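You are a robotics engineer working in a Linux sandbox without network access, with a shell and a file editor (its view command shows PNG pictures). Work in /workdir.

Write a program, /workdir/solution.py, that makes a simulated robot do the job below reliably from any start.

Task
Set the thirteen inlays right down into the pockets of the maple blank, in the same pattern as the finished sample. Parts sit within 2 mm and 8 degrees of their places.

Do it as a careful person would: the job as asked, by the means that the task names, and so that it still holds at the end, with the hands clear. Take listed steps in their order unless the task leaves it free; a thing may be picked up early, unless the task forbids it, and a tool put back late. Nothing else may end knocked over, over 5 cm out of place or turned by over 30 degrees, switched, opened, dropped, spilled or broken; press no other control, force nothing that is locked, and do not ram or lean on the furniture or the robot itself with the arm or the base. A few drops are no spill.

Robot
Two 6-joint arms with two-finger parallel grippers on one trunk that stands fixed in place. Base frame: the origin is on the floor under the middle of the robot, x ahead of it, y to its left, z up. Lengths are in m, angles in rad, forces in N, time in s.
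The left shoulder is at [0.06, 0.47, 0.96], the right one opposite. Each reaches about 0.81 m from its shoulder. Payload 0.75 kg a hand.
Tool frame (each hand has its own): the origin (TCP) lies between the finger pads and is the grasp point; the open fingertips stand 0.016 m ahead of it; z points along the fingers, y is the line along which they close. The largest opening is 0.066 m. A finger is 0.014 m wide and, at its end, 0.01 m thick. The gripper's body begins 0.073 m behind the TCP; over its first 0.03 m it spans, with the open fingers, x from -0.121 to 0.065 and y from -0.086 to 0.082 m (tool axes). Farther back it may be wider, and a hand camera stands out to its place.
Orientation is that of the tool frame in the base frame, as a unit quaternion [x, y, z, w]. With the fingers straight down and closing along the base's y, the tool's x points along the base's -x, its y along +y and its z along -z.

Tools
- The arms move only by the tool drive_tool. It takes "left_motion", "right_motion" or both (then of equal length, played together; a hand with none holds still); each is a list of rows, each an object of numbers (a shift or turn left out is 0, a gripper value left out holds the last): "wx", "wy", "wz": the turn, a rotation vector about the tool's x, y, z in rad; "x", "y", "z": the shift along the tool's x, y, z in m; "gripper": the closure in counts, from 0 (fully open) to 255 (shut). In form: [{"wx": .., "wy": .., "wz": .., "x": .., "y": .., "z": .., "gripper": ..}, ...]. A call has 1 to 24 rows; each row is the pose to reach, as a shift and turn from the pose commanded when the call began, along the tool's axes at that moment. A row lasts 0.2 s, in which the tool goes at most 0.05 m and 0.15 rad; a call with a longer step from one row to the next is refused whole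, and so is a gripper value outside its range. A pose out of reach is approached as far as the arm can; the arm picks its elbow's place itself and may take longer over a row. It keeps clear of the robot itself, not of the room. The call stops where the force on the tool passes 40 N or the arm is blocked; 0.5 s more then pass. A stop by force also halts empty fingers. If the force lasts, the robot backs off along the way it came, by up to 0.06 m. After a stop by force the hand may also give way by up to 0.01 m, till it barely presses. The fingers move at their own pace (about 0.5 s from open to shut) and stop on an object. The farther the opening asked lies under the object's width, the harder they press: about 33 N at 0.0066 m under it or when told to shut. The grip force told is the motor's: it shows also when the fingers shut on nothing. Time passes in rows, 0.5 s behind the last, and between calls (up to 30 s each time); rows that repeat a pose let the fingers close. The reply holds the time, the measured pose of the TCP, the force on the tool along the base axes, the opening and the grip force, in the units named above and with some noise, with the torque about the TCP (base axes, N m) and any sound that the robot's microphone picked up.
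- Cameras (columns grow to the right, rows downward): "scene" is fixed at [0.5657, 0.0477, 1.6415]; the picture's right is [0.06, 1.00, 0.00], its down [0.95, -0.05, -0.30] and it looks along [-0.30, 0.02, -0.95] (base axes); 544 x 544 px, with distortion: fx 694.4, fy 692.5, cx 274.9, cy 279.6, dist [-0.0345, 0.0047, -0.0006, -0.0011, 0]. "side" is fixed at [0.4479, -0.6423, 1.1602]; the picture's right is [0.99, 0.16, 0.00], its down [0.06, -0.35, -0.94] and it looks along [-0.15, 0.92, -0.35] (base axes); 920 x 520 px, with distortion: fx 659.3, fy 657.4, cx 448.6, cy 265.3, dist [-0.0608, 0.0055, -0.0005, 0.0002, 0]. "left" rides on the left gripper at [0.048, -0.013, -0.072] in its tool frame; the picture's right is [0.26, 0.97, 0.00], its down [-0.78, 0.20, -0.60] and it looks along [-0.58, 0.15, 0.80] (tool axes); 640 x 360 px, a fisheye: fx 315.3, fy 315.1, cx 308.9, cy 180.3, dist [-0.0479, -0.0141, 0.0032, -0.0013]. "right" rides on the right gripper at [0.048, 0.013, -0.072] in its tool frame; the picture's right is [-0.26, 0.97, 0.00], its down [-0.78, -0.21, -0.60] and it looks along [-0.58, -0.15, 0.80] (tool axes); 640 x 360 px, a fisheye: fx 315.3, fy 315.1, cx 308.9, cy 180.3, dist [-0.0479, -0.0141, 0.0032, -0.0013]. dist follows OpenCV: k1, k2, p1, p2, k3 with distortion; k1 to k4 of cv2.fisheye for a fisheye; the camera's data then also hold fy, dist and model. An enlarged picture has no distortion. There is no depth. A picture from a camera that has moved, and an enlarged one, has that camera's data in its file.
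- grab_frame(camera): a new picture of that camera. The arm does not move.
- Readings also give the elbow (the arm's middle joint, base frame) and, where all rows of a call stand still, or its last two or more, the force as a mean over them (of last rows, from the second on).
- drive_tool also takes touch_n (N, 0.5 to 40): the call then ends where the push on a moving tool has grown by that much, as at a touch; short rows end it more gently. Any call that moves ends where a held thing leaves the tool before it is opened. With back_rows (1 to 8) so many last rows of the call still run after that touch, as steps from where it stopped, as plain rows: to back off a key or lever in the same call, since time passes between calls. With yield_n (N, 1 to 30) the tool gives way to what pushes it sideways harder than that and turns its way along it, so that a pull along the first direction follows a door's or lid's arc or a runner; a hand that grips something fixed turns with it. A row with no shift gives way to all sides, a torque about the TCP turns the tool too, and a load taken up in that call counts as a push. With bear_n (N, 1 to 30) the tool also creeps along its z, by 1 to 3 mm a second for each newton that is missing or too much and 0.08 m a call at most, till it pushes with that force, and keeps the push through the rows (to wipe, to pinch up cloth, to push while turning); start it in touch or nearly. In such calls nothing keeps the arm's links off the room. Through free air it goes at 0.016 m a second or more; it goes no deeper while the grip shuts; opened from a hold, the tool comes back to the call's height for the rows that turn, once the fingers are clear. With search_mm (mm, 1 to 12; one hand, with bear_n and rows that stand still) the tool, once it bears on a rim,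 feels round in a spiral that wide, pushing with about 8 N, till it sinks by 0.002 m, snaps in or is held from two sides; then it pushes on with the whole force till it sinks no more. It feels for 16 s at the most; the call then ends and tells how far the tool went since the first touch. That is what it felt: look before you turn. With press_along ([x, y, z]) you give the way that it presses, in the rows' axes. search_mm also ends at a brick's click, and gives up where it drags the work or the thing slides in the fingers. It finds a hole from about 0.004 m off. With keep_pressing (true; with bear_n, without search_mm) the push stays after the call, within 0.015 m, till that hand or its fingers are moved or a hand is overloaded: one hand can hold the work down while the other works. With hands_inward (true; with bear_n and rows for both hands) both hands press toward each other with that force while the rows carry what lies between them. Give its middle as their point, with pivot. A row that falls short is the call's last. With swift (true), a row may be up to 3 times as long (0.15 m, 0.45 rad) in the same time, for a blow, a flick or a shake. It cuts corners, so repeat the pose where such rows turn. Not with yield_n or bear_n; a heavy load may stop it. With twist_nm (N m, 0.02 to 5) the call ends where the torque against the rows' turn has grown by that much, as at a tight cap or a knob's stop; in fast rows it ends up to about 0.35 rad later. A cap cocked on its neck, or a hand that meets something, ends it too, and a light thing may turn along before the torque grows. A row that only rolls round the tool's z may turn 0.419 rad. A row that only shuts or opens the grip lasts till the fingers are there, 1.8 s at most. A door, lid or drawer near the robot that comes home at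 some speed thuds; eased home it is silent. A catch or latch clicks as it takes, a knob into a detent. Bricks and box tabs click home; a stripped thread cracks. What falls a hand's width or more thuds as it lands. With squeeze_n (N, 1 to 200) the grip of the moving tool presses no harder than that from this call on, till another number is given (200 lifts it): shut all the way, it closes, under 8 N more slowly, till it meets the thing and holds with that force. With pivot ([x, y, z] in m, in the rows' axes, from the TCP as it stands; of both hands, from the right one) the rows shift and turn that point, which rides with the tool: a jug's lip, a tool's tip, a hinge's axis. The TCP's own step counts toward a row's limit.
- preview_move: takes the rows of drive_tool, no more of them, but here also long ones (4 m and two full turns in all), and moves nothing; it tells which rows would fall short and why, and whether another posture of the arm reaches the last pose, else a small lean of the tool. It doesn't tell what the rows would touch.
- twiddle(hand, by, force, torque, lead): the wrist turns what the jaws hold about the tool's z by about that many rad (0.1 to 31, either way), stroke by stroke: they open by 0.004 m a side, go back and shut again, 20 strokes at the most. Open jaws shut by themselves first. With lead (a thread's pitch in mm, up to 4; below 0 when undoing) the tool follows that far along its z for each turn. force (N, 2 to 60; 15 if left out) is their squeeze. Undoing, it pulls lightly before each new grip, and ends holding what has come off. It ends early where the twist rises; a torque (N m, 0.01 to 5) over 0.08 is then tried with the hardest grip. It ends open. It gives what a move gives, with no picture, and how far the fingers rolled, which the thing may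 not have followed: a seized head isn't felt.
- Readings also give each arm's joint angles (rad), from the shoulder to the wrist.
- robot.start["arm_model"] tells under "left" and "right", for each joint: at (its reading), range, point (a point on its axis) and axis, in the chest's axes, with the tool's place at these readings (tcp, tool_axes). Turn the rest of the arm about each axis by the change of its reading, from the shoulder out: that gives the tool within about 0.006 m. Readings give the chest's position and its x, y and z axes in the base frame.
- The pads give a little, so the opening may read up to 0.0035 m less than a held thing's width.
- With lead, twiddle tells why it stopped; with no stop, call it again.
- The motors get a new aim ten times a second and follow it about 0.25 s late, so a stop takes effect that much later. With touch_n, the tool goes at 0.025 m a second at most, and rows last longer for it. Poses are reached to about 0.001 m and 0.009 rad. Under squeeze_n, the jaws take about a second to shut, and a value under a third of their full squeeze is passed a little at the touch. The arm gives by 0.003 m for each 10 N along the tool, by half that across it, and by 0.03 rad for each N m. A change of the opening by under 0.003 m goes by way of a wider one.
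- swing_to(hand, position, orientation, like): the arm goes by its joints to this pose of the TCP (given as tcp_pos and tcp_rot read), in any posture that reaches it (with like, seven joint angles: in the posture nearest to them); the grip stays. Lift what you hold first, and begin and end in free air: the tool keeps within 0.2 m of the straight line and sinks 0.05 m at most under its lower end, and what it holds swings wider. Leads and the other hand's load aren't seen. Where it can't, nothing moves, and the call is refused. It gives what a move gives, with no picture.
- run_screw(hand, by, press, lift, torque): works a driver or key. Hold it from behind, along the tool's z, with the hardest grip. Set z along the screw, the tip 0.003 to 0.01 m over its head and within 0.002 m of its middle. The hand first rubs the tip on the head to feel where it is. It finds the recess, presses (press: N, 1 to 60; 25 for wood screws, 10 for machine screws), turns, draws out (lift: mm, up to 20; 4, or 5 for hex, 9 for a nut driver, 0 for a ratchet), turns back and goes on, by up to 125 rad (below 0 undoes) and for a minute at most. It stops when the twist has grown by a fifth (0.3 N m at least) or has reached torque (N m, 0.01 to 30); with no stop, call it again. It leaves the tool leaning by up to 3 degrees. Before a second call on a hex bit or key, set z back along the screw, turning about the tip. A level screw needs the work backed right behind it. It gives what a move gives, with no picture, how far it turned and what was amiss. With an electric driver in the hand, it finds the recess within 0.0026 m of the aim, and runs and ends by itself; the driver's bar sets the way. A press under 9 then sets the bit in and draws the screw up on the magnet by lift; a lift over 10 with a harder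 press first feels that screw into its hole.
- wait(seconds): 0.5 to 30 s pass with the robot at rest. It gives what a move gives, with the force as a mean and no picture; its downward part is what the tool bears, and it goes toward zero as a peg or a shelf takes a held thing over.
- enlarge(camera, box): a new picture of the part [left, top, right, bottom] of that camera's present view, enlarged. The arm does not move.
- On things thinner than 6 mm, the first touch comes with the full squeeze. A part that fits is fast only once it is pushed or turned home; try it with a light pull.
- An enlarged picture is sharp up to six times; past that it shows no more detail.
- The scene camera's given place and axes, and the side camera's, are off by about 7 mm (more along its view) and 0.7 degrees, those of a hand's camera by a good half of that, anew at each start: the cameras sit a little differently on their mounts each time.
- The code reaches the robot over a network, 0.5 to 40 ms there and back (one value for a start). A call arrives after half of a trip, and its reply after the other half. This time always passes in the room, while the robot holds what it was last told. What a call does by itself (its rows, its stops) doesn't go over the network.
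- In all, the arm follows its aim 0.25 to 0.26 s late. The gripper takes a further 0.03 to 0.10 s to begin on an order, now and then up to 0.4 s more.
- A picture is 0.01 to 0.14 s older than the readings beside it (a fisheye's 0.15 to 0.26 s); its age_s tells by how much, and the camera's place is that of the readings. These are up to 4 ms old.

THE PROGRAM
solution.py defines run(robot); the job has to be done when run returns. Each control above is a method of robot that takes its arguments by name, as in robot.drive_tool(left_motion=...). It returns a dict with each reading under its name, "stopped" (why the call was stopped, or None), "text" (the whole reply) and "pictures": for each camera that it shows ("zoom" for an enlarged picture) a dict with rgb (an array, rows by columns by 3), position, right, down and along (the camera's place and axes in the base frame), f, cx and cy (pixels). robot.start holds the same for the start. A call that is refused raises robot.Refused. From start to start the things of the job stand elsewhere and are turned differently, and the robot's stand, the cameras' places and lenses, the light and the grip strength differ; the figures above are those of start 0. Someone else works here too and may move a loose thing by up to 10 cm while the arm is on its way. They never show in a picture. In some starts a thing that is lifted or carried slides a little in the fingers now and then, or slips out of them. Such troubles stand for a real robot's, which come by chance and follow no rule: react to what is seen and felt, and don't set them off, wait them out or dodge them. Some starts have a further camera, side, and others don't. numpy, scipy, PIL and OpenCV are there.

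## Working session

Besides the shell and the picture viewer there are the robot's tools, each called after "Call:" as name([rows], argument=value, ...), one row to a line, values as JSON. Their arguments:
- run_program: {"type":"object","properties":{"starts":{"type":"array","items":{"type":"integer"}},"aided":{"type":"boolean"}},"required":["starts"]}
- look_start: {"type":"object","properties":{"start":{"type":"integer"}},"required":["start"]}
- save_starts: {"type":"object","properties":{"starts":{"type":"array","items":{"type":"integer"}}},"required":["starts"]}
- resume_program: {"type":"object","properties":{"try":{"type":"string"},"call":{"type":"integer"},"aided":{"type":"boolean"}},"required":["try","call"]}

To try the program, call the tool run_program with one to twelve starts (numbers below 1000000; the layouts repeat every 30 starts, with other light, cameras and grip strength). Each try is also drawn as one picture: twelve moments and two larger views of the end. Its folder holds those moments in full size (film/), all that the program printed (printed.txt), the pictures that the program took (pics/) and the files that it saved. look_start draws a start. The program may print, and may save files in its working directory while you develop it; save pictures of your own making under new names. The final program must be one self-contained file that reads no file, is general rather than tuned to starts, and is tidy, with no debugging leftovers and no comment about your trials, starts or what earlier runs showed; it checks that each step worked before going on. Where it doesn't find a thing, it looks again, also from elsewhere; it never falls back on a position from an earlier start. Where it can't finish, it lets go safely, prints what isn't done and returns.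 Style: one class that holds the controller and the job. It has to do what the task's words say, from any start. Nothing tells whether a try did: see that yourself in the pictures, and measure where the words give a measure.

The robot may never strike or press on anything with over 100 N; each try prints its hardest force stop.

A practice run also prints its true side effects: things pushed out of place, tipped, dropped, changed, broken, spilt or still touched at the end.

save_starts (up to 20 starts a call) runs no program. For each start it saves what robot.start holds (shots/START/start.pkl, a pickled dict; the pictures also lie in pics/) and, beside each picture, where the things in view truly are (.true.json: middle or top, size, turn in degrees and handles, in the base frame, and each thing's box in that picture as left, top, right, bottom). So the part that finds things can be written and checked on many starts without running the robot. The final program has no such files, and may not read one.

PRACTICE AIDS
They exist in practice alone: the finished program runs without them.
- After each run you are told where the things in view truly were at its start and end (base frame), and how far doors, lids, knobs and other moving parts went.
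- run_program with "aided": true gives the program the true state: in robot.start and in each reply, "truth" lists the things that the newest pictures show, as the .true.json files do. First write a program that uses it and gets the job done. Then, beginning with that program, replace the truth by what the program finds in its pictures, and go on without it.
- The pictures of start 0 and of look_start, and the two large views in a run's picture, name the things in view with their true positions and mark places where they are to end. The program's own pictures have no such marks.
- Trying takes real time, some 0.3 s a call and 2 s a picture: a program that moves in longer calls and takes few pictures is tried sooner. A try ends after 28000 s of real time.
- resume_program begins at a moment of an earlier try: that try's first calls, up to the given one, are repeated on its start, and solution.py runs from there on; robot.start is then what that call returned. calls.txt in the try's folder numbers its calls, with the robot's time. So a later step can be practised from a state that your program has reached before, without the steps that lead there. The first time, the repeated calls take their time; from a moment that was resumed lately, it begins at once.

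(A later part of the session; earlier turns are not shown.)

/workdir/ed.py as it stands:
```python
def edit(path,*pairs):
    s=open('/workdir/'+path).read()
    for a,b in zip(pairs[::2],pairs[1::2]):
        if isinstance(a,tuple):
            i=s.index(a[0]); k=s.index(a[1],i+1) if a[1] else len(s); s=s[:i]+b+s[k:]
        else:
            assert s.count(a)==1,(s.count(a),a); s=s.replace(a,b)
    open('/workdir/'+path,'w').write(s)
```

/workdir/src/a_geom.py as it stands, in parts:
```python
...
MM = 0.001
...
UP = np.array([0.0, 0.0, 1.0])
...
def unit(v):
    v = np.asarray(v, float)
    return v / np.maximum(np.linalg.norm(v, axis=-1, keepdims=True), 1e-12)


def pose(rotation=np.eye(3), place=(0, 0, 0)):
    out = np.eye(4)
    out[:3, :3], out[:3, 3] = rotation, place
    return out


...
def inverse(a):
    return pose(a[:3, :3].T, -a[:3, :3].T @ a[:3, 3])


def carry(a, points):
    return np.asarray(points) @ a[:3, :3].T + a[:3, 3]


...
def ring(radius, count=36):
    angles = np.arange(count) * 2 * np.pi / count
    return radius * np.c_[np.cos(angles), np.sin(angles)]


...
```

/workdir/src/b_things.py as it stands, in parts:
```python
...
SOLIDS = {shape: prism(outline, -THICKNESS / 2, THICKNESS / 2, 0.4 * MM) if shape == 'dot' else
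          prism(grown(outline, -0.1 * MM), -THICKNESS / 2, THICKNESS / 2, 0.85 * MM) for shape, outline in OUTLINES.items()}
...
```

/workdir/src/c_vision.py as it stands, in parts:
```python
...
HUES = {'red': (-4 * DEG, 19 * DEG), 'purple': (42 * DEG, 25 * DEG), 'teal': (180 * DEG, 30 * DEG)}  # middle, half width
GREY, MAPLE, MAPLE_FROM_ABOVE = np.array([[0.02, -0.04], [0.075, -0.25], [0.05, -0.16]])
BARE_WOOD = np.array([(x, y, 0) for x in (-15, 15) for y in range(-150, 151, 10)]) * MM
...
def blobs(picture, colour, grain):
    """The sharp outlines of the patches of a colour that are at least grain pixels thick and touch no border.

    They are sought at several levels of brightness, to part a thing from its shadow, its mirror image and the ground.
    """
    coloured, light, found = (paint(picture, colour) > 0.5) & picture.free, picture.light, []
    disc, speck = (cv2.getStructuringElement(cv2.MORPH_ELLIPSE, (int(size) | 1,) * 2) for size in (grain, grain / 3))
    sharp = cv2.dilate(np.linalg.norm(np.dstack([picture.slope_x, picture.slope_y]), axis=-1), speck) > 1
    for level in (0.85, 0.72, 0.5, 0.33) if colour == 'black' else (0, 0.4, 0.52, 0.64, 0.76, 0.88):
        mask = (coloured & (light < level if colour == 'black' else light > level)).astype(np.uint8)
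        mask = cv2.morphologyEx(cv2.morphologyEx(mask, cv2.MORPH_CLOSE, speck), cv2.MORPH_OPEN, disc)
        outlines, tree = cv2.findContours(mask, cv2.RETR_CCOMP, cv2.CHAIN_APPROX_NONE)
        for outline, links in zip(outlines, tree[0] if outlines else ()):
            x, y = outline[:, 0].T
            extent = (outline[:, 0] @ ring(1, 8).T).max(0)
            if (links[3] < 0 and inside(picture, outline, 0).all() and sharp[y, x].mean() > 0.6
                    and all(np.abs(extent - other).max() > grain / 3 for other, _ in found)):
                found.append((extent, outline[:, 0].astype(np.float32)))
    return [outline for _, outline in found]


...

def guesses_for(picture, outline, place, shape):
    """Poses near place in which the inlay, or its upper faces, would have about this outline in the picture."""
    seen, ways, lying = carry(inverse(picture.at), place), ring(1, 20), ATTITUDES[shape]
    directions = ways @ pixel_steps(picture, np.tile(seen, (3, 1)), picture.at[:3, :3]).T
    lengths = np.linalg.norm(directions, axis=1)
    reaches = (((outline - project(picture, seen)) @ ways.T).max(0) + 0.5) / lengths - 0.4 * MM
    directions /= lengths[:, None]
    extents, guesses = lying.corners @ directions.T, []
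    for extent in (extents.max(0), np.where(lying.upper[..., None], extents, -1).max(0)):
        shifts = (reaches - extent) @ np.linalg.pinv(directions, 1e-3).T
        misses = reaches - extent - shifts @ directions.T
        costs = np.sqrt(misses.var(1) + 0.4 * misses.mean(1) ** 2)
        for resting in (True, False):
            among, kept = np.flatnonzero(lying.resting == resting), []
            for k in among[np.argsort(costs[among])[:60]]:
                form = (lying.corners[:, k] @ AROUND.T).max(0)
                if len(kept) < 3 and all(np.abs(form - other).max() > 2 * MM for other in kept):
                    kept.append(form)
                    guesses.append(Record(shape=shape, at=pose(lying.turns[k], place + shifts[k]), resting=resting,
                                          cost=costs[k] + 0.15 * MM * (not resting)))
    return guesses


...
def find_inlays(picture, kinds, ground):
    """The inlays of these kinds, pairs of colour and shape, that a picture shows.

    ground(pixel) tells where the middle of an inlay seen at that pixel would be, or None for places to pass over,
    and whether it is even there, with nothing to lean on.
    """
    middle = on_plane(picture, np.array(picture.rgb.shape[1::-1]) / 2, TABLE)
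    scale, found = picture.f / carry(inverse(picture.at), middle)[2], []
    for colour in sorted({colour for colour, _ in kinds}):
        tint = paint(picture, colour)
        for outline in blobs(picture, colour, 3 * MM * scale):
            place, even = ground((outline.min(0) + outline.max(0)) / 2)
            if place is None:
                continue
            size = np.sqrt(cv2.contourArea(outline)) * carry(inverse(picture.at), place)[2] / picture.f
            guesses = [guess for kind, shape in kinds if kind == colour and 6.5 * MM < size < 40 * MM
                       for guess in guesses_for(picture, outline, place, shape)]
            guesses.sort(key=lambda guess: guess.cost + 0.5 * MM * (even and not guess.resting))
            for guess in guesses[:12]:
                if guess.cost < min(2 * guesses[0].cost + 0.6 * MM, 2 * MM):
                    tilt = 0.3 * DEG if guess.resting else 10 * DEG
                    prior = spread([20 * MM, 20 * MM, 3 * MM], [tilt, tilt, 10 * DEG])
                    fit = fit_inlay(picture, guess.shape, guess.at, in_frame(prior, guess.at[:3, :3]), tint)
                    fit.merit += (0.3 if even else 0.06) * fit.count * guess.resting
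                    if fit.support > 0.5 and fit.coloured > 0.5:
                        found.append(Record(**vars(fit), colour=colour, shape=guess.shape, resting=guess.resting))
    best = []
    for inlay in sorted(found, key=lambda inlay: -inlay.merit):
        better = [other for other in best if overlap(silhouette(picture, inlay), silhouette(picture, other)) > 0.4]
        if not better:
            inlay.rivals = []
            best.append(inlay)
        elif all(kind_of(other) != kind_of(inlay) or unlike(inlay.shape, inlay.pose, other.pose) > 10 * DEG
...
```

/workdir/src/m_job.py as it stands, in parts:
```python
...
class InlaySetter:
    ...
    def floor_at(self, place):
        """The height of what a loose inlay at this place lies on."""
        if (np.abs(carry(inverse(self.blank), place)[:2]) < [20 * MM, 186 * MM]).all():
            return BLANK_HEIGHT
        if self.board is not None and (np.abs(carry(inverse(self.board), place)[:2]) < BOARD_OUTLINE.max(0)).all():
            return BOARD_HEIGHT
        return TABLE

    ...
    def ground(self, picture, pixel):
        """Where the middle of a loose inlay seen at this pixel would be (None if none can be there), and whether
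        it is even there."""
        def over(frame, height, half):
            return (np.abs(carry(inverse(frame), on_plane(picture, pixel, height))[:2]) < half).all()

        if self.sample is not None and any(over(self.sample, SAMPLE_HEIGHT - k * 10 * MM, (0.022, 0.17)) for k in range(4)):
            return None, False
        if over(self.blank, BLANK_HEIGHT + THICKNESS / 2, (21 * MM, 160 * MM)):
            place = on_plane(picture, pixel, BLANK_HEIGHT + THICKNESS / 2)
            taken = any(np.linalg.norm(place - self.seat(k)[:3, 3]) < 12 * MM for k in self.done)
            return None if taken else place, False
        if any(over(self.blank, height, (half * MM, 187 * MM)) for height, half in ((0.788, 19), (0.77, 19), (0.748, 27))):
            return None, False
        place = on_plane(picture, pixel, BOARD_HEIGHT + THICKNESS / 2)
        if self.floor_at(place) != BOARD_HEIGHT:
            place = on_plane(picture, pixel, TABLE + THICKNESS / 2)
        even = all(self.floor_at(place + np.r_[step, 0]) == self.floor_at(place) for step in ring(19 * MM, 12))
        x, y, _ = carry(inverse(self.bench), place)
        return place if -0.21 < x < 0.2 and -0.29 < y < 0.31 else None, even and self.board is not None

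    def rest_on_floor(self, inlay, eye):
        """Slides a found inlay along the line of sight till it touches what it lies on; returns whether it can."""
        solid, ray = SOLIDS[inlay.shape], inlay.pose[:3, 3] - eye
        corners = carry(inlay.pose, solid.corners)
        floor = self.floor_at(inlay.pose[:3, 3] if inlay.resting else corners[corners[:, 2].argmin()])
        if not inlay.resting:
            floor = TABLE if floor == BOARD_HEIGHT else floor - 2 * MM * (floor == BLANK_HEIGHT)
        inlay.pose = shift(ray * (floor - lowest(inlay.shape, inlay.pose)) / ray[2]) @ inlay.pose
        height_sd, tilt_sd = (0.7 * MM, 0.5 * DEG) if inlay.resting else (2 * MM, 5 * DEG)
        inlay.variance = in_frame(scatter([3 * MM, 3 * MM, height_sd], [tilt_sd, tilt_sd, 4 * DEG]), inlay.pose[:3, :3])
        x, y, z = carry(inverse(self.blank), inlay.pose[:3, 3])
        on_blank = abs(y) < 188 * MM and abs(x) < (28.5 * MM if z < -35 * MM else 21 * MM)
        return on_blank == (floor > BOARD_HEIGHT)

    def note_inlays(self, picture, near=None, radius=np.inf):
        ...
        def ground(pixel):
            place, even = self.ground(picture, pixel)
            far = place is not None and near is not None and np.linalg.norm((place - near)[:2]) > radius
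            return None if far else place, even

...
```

View /tmp/m.png

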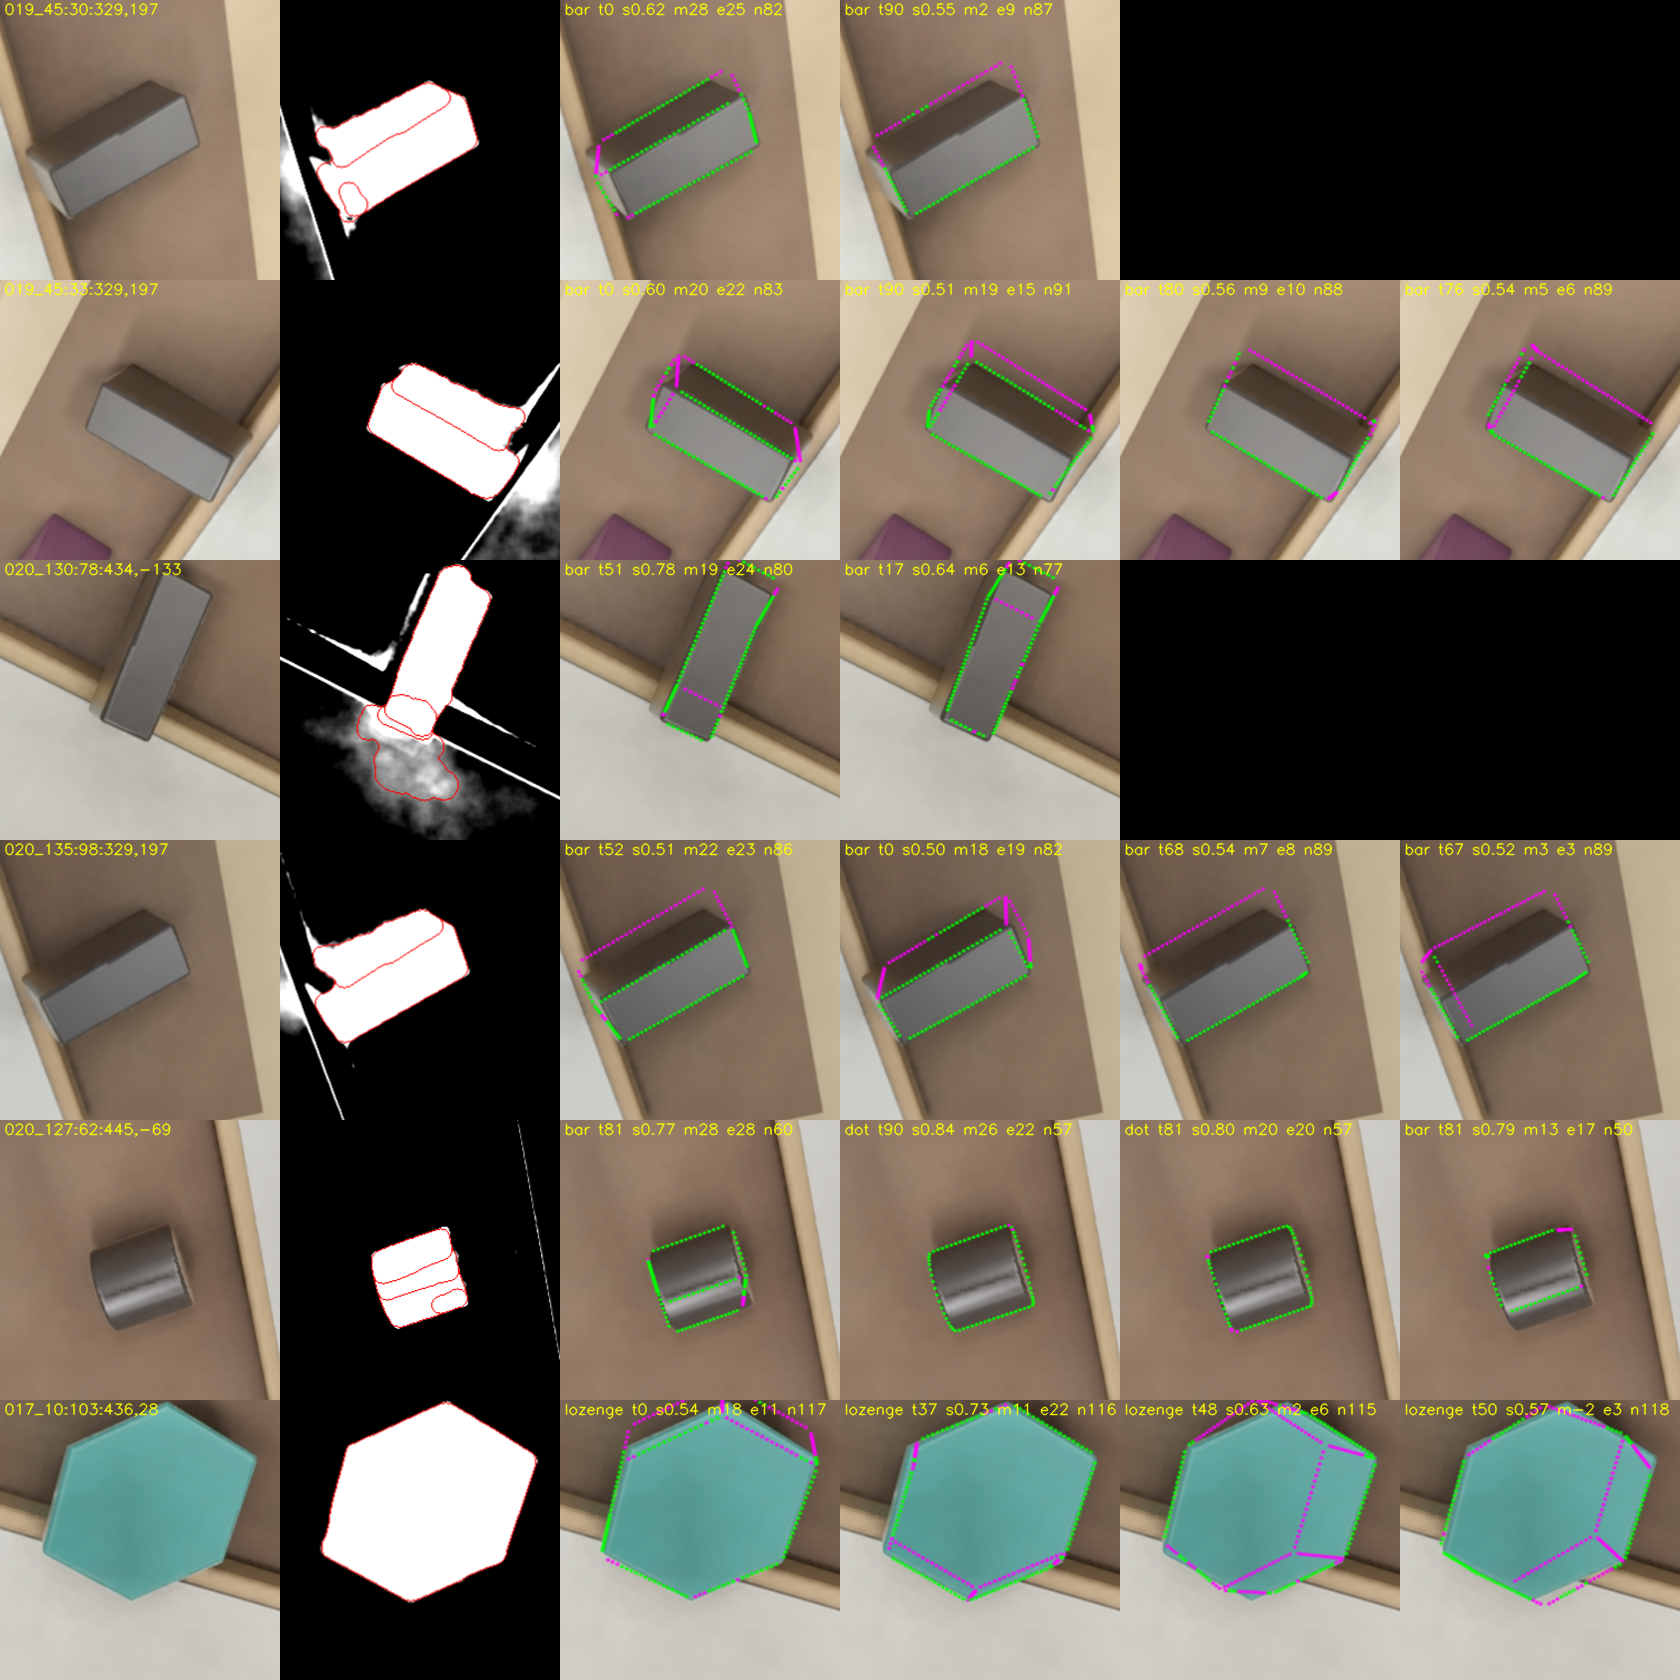

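```bash
cd /workdir && cat > /tmp/e.py <<'E'
from ed import edit
edit('src/c_vision.py',
"""    for level in (0.85, 0.72, 0.5, 0.33) if colour == 'black' else (0, 0.4, 0.52, 0.64, 0.76, 0.88):
        mask = (coloured & (light < level if colour == 'black' else light > level)).astype(np.uint8)
""","""    for low, high in BLACK_BANDS if colour == 'black' else COLOUR_BANDS:
        mask = (coloured & (low < light) & (light < high)).astype(np.uint8)
""",
"GREY, MAPLE,","""BLACK_BANDS = [(0, 0.85), (0, 0.72), (0, 0.5), (0, 0.33), (0.3, 0.85), (0.3, 0.72), (0.3, 0.55)]
COLOUR_BANDS = [(low, np.inf) for low in (0, 0.4, 0.52, 0.64, 0.76, 0.88)]
GREY, MAPLE,""",
("def guesses_for(","    seen, ways, lying"),
'''def propped(shape, turns, downhill):
    """Which attitudes are those of an inlay that has tipped over an edge in this direction, with a face on that edge."""
    if downhill is None or not downhill.any():
        return np.zeros(turns.shape[:-2], bool)
    forward, aside, upward = (way @ turns @ SOLIDS[shape].normals.T for way in (downhill, np.cross(UP, downhill), UP))
    return ((forward < -0.1) & (np.abs(aside) < 0.15) & (upward < -0.7)).any(-1)


def guesses_for(picture, outline, place, shape, downhill):
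    """Poses near place in which the inlay, or its upper faces, would have about this outline in the picture."""
''',
"""    extents, guesses = lying.corners @ directions.T, []
""","""    extents, guesses = lying.corners @ directions.T, []
    tipped_over = propped(shape, lying.turns, downhill) & ~lying.resting
""",
"""        for resting in (True, False):
            among, kept = np.flatnonzero(lying.resting == resting), []
""","""        for group, toll in ((lying.resting, 0), (tipped_over, 0), (~lying.resting & ~tipped_over, 0.15 * MM)):
            among, kept = np.flatnonzero(group), []
""",
"""place + shifts[k]), resting=resting,
                                          cost=costs[k] + 0.15 * MM * (not resting)))""","""place + shifts[k]),
                                          resting=lying.resting[k], cost=costs[k] + toll * (1 if downhill is None else 4)))""",
"""    and whether it is even there, with nothing to lean on.
""","""    and in which direction the ground steps down there: zero where it is even, None where it may lean any way.
""",
"place, even = ground(","place, downhill = ground(",
"guesses_for(picture, outline, place, shape)]","guesses_for(picture, outline, place, shape, downhill)]",
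"guess.cost + 0.5 * MM * (even and not guess.resting))","guess.cost)",
"""                    fit.merit += (0.3 if even else 0.06) * fit.count * guess.resting
""","""                    if guess.resting or propped(guess.shape, fit.pose[:3, :3], downhill):
                        fit.merit += (0.06 if downhill is None else 0.25) * fit.count
""")
edit('src/m_job.py',
('''        """Where the middle of a loose inlay seen at this pixel''',"        def over("),
'''        """Where a loose inlay seen at this pixel would be, and how the ground is there: see find_inlays."""
''',
"""            return None, False
        if over(""","""            return None, None
        if over(""",
"return None if taken else place, False","return None if taken else place, None",
"""            return None, False
        place =""","""            return None, None
        place =""",
("        even = all(self.floor_at(place + np.r_[step, 0])","    def rest_on_floor"),
'''        steps = np.c_[ring(19 * MM, 48), np.zeros(48)]
        rises = np.array([self.floor_at(place + step) for step in steps]) - self.floor_at(place)
        downhill = None if self.board is None or rises.max() > 10 * MM else unit(-rises @ steps)
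        x, y, _ = carry(inverse(self.bench), place)
        return place if -0.21 < x < 0.2 and -0.29 < y < 0.31 else None, downhill

''',
"place, even = self.ground(picture, pixel)","place, downhill = self.ground(picture, pixel)",
"return None if far else place, even","return None if far else place, downhill")
E
PYTHONPATH=. python3 /tmp/e.py; time python3 hard.py
```

```text
scene {'ok': 88, 'kind': 1, 'tilt': 1, 'rival': 4}
close {'ok': 114, 'tilt': 1, 'rival': 2}
wide {'ok': 31, 'rival': 1, 'tilt': 1}
kind scene 015_12:42:360,-143 black bar 0 black dot t90 s0.52
tilt close 019_31:93:381,236 black bar 0 black bar t55 s0.71
rival wide 020_127:19:445,-69 black dot 90 black bar t77 s0.80
tilt wide 020_127:20:425,175 black bar 0 black bar t90 s0.75
rival close 020_135:121:334,111 black dot 90 black bar t80 s0.69
rival close 020_147:146:411,-182 black dot 90 black bar t84 s0.59
real	4m17.273s
user	8m0.047s
sys	0m23.932s
```

```bash
cd /workdir; ls; wc src/*.py; cat mk.sh; cat src/a_geom.py src/b_things.py
```

```text
bcand.py
bench.py
blist.py
bview.py
cal1.pkl
col.pkl
dev.py
dry.py
dry2.py
ds.pkl
ds.py
ed.py
exp
hard.py
kin.py
layouts.pkl
lg.sh
mk.sh
mont.py
pics
runs
shots
solution.py
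src
src_old
src_old2
start0
t1.py
t10.py
t11.py
t12.py
t13.py
t14.py
t15.py
t16.py
t17.py
t18.py
t19.py
t2.py
t20.py
t21.py
t22.py
t23.py
t24.py
t25.py
t26.py
t27.py
t28.py
t29.py
t3.py
t30.py
t31.py
t32.py
t33.py
t34.py
t4.py
t5.py
t6.py
t7.py
t8.py
t9.py
v.py
   195    902   7298 src/a_geom.py
    29    273   1713 src/b_things.py
   412   2828  23077 src/c_vision.py
   111    779   5509 src/d_arm.py
   147    987   7059 src/e_plan.py
   997   6670  57470 src/m_job.py
  1891  12439 102126 total
#!/bin/bash
cd /workdir; (for f in src/*.py; do cat $f; echo; echo; done; [ -n "$1" ] && cat exp/devhead.py "$@") > solution.py
"""Sets thirteen inlays into the pockets of the maple blank, in the pattern of the sample.

Lengths are in metres and angles in radians; a pose is a 4 x 4 matrix. The hand frame is the tool
frame moved forward to the fingertips. The blank's frame lies in the middle of its top face, with y
along the row of pockets. An inlay's frame lies in its middle, with the axes it has when it is set.
"""
import itertools
from types import SimpleNamespace as Record

import cv2
import numpy as np
from scipy import ndimage
from scipy.spatial.transform import Rotation

cv2.setNumThreads(1)

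MM = 0.001
DEG = np.pi / 180
UP = np.array([0.0, 0.0, 1.0])


# ---------------------------------------------------------------- poses

def unit(v):
    v = np.asarray(v, float)
    return v / np.maximum(np.linalg.norm(v, axis=-1, keepdims=True), 1e-12)


def pose(rotation=np.eye(3), place=(0, 0, 0)):
    out = np.eye(4)
    out[:3, :3], out[:3, 3] = rotation, place
    return out


def shift(*place):
    return pose(place=np.hstack(place))


def turn(vector):
    return pose(cv2.Rodrigues(np.asarray(vector, float))[0])


def about(axis, angle):
    return turn(np.eye(3)['xyz'.index(axis)] * angle)


def inverse(a):
    return pose(a[:3, :3].T, -a[:3, :3].T @ a[:3, 3])


def carry(a, points):
    return np.asarray(points) @ a[:3, :3].T + a[:3, 3]


def twist(a):
    """The shift and the rotation vector of a pose, as six numbers."""
    return np.r_[a[:3, 3], Rotation.from_matrix(a[:3, :3]).as_rotvec()]


def untwist(six):
    return shift(six[:3]) @ turn(six[3:])


def gap(a, b):
    """Shift and turn, along the base axes, that take pose a to pose b."""
    return np.r_[b[:3, 3] - a[:3, 3], Rotation.from_matrix(b[:3, :3] @ a[:3, :3].T).as_rotvec()]


def moved(a, six):
    """Pose a, shifted and turned about its own origin along the base axes."""
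    return pose(turn(six[3:])[:3, :3] @ a[:3, :3], a[:3, 3] + six[:3])


def scatter(shift_sd, turn_sd):
    """The variance of a pose that is known this well."""
    return np.diag(np.r_[np.ones(3) * shift_sd, np.ones(3) * turn_sd] ** 2)


def spread(shift_sd, turn_sd):
    """The information on a pose that is known this well."""
    return np.linalg.inv(scatter(shift_sd, turn_sd))


# ---------------------------------------------------------------- solids

def ring(radius, count=36):
    angles = np.arange(count) * 2 * np.pi / count
    return radius * np.c_[np.cos(angles), np.sin(angles)]


def side_normals(outline):
    along = unit(np.roll(outline, -1, 0) - outline)
    return np.c_[along[:, 1], -along[:, 0]]


def grown(outline, by):
    """A convex, counter-clockwise outline with each side moved outward."""
    after = side_normals(outline)
    before = np.roll(after, 1, 0)
    return outline + by * (before + after) / (1 + (before * after).sum(1))[:, None]


def beads(a, b, step):
    count = max(1, int(np.linalg.norm(b - a) / step))
    return a + (b - a) * ((np.arange(count) + 0.5) / count)[:, None]


def frustum(low, high, radius=0.0, step=0.7 * MM):
    """A convex solid between two matching polygons, its edges rounded, with points along its edges."""
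    count, corners = len(low), np.vstack([low, high])
    after = np.roll(np.arange(count), -1)
    anchors = np.vstack([low, low[:1], high[:1]])
    normals = unit(np.vstack([np.cross(low[after] - low, high - low),
                              np.cross(low[1] - low[0], low[2] - low[1]),
                              np.cross(high[1] - high[0], high[2] - high[1])]))
    normals *= np.sign(((anchors - corners.mean(0)) * normals).sum(1))[:, None]
    rows = []
    for i, k in enumerate(after):
        for a, b, faces in ((low[i], low[k], (i, count)), (high[i], high[k], (i, count + 1)),
                            (low[k], high[k], (i, k))):
            rows += [np.r_[point, unit(b - a), normals[faces[0]], normals[faces[1]]] for point in beads(a, b, step)]
    points, tangents, first, second = np.split(np.array(rows), 4, axis=1)
    return Record(corners=corners, normals=normals, levels=(anchors * normals).sum(1) + radius, radius=radius,
                  points=points, tangents=tangents, first=first, second=second)


def prism(outline, bottom, top, radius=0.0, step=0.7 * MM):
    core = grown(outline, -radius)
    ones = np.ones(len(core))
    return frustum(np.c_[core, ones * (bottom + radius)], np.c_[core, ones * (top - radius)], radius, step)


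def rectangle(half_x, half_y):
    return np.array([[half_x, -half_y], [half_x, half_y], [-half_x, half_y], [-half_x, -half_y]])


def clearance(solid, at, points):
    """How far each point lies outside the solid (below zero: inside)."""
    return (carry(inverse(at), points) @ solid.normals.T - solid.levels).max(-1)


def hidden(points, eye, bodies, margin=0.0):
    """Which points one of the bodies, pairs of a solid and its pose, hides from the eye."""
    out = np.zeros(len(points), bool)
    for solid, at in bodies:
        back = inverse(at)
        start = carry(back, eye) @ solid.normals.T - solid.levels - margin
        rate = carry(back, points) @ solid.normals.T - solid.levels - margin - start
        crossing = -start / np.where(np.abs(rate) < 1e-12, 1e-12, rate)
        enters = np.where(rate < 0, crossing, 0).max(1)
        leaves = np.where(rate >= 0, crossing, 1).min(1)
        out |= np.maximum(enters, 0) < np.minimum(leaves, 1)
    return out


def visible_edges(solid, eye, creases=True):
    """The edges that an eye, given in the solid's frame, sees: its outline and, less sharply, its creases."""
    view = unit(eye - solid.points)
    first, second = (solid.first * view).sum(1), (solid.second * view).sum(1)
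    rim = first * second < 0
    sharp = (solid.first * solid.second).sum(1) < 0.9
    keep = rim | (creases & sharp & (first > 0.1) & (second > 0.1))
    middle = unit(solid.first + solid.second)
    across = unit(np.cross(solid.tangents, view))
    across *= np.sign((across * middle).sum(1))[:, None]
    outward = np.where(rim[:, None], across, middle)
    return Record(points=(solid.points + outward * solid.radius)[keep], tangents=solid.tangents[keep],
                  outward=across[keep], brighter=np.zeros(keep.sum()), rim=rim[keep],
                  blur=np.where(rim, 0.05 * MM, 0.3 * MM)[keep])


def some(edges, keep):
    return Record(**{name: value[keep] for name, value in vars(edges).items()})


def placed(edges, at):
    turned = {name: getattr(edges, name) @ at[:3, :3].T for name in ('tangents', 'outward')}
    return Record(**{**vars(edges), **turned, 'points': carry(at, edges.points)})


def joined(parts):
    return Record(**{name: np.concatenate([getattr(part, name) for part in parts]) for name in vars(parts[0])})


def flat_edges(outline, brighter, blur, step=0.7 * MM):
    """The edges of an outline in the plane z = 0; brighter is 1 where the outside is the brighter side."""
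    rows = [np.r_[point, 0, unit(b - a), 0, normal, 0]
            for a, b, normal in zip(outline, np.roll(outline, -1, 0), side_normals(outline))
            for point in beads(a, b, step)]
    points, tangents, outward = np.split(np.array(rows), 3, axis=1)
    ones = np.ones(len(points))
    return Record(points=points, tangents=tangents, outward=outward, brighter=ones * brighter, rim=ones > 0,
                  blur=ones * blur)


# ---------------------------------------------------------------- the things of the job

TABLE, BOARD_HEIGHT, BLANK_HEIGHT, SAMPLE_HEIGHT = 0.740, 0.747, 0.788, 0.808
THICKNESS = 13 * MM
OUTLINES = {
    'dot': ring(6 * MM),
    'bar': rectangle(11 * MM, 4 * MM),
    'diamond': np.array([[9, 0], [0, 14], [-9, 0], [0, -14]]) * MM,
    'lozenge': np.array([[11, -7], [11, 7], [0, 16], [-11, 7], [-11, -7], [0, -16]]) * MM,
    'arrow': np.array([[7, -13], [7, 3], [0, 13], [-7, 3], [-7, -13]]) * MM,
}
SOLIDS = {shape: prism(outline, -THICKNESS / 2, THICKNESS / 2, 0.4 * MM) if shape == 'dot' else
          prism(grown(outline, -0.1 * MM), -THICKNESS / 2, THICKNESS / 2, 0.85 * MM) for shape, outline in OUTLINES.items()}
HALF_ROW = [('dot', 29), ('bar', 46), ('diamond', 71), ('bar', 96), ('dot', 113), ('arrow', 139)]
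POCKETS = ([(shape, shift(0, -y * MM, 0) @ about('z', np.pi)) for shape, y in HALF_ROW[::-1]]
           + [('lozenge', pose())] + [(shape, shift(0, y * MM, 0)) for shape, y in HALF_ROW])
POCKET_PLAY = 0.3 * MM
POCKET_DEPTH = 5 * MM
BLANK_TOP = rectangle(19 * MM, 165 * MM)
POCKET_EDGES = [placed(flat_edges(grown(OUTLINES[shape], POCKET_PLAY), 1, 0.03 * MM), at) for shape, at in POCKETS]
BLANK_EDGES = flat_edges(BLANK_TOP, 0, 0.1 * MM, 2 * MM)
BASE_EDGES = placed(flat_edges(rectangle(26.3 * MM, 186 * MM), 0, 0.4 * MM, 2 * MM), shift(0, 0, -38 * MM))
BLANK_EDGES.rim[:], BASE_EDGES.rim[:] = False, False
BLANK_BODY = prism(rectangle(19 * MM, 186 * MM), -38 * MM, 0, step=1.0)
SEATS = [at @ shift(0, 0, THICKNESS / 2 - POCKET_DEPTH) for _, at in POCKETS]
SAMPLE_BODY = prism(rectangle(24 * MM, 170 * MM), TABLE - SAMPLE_HEIGHT, 0, step=1.0)
BOARD_OUTLINE = rectangle(41 * MM, 180 * MM)
```

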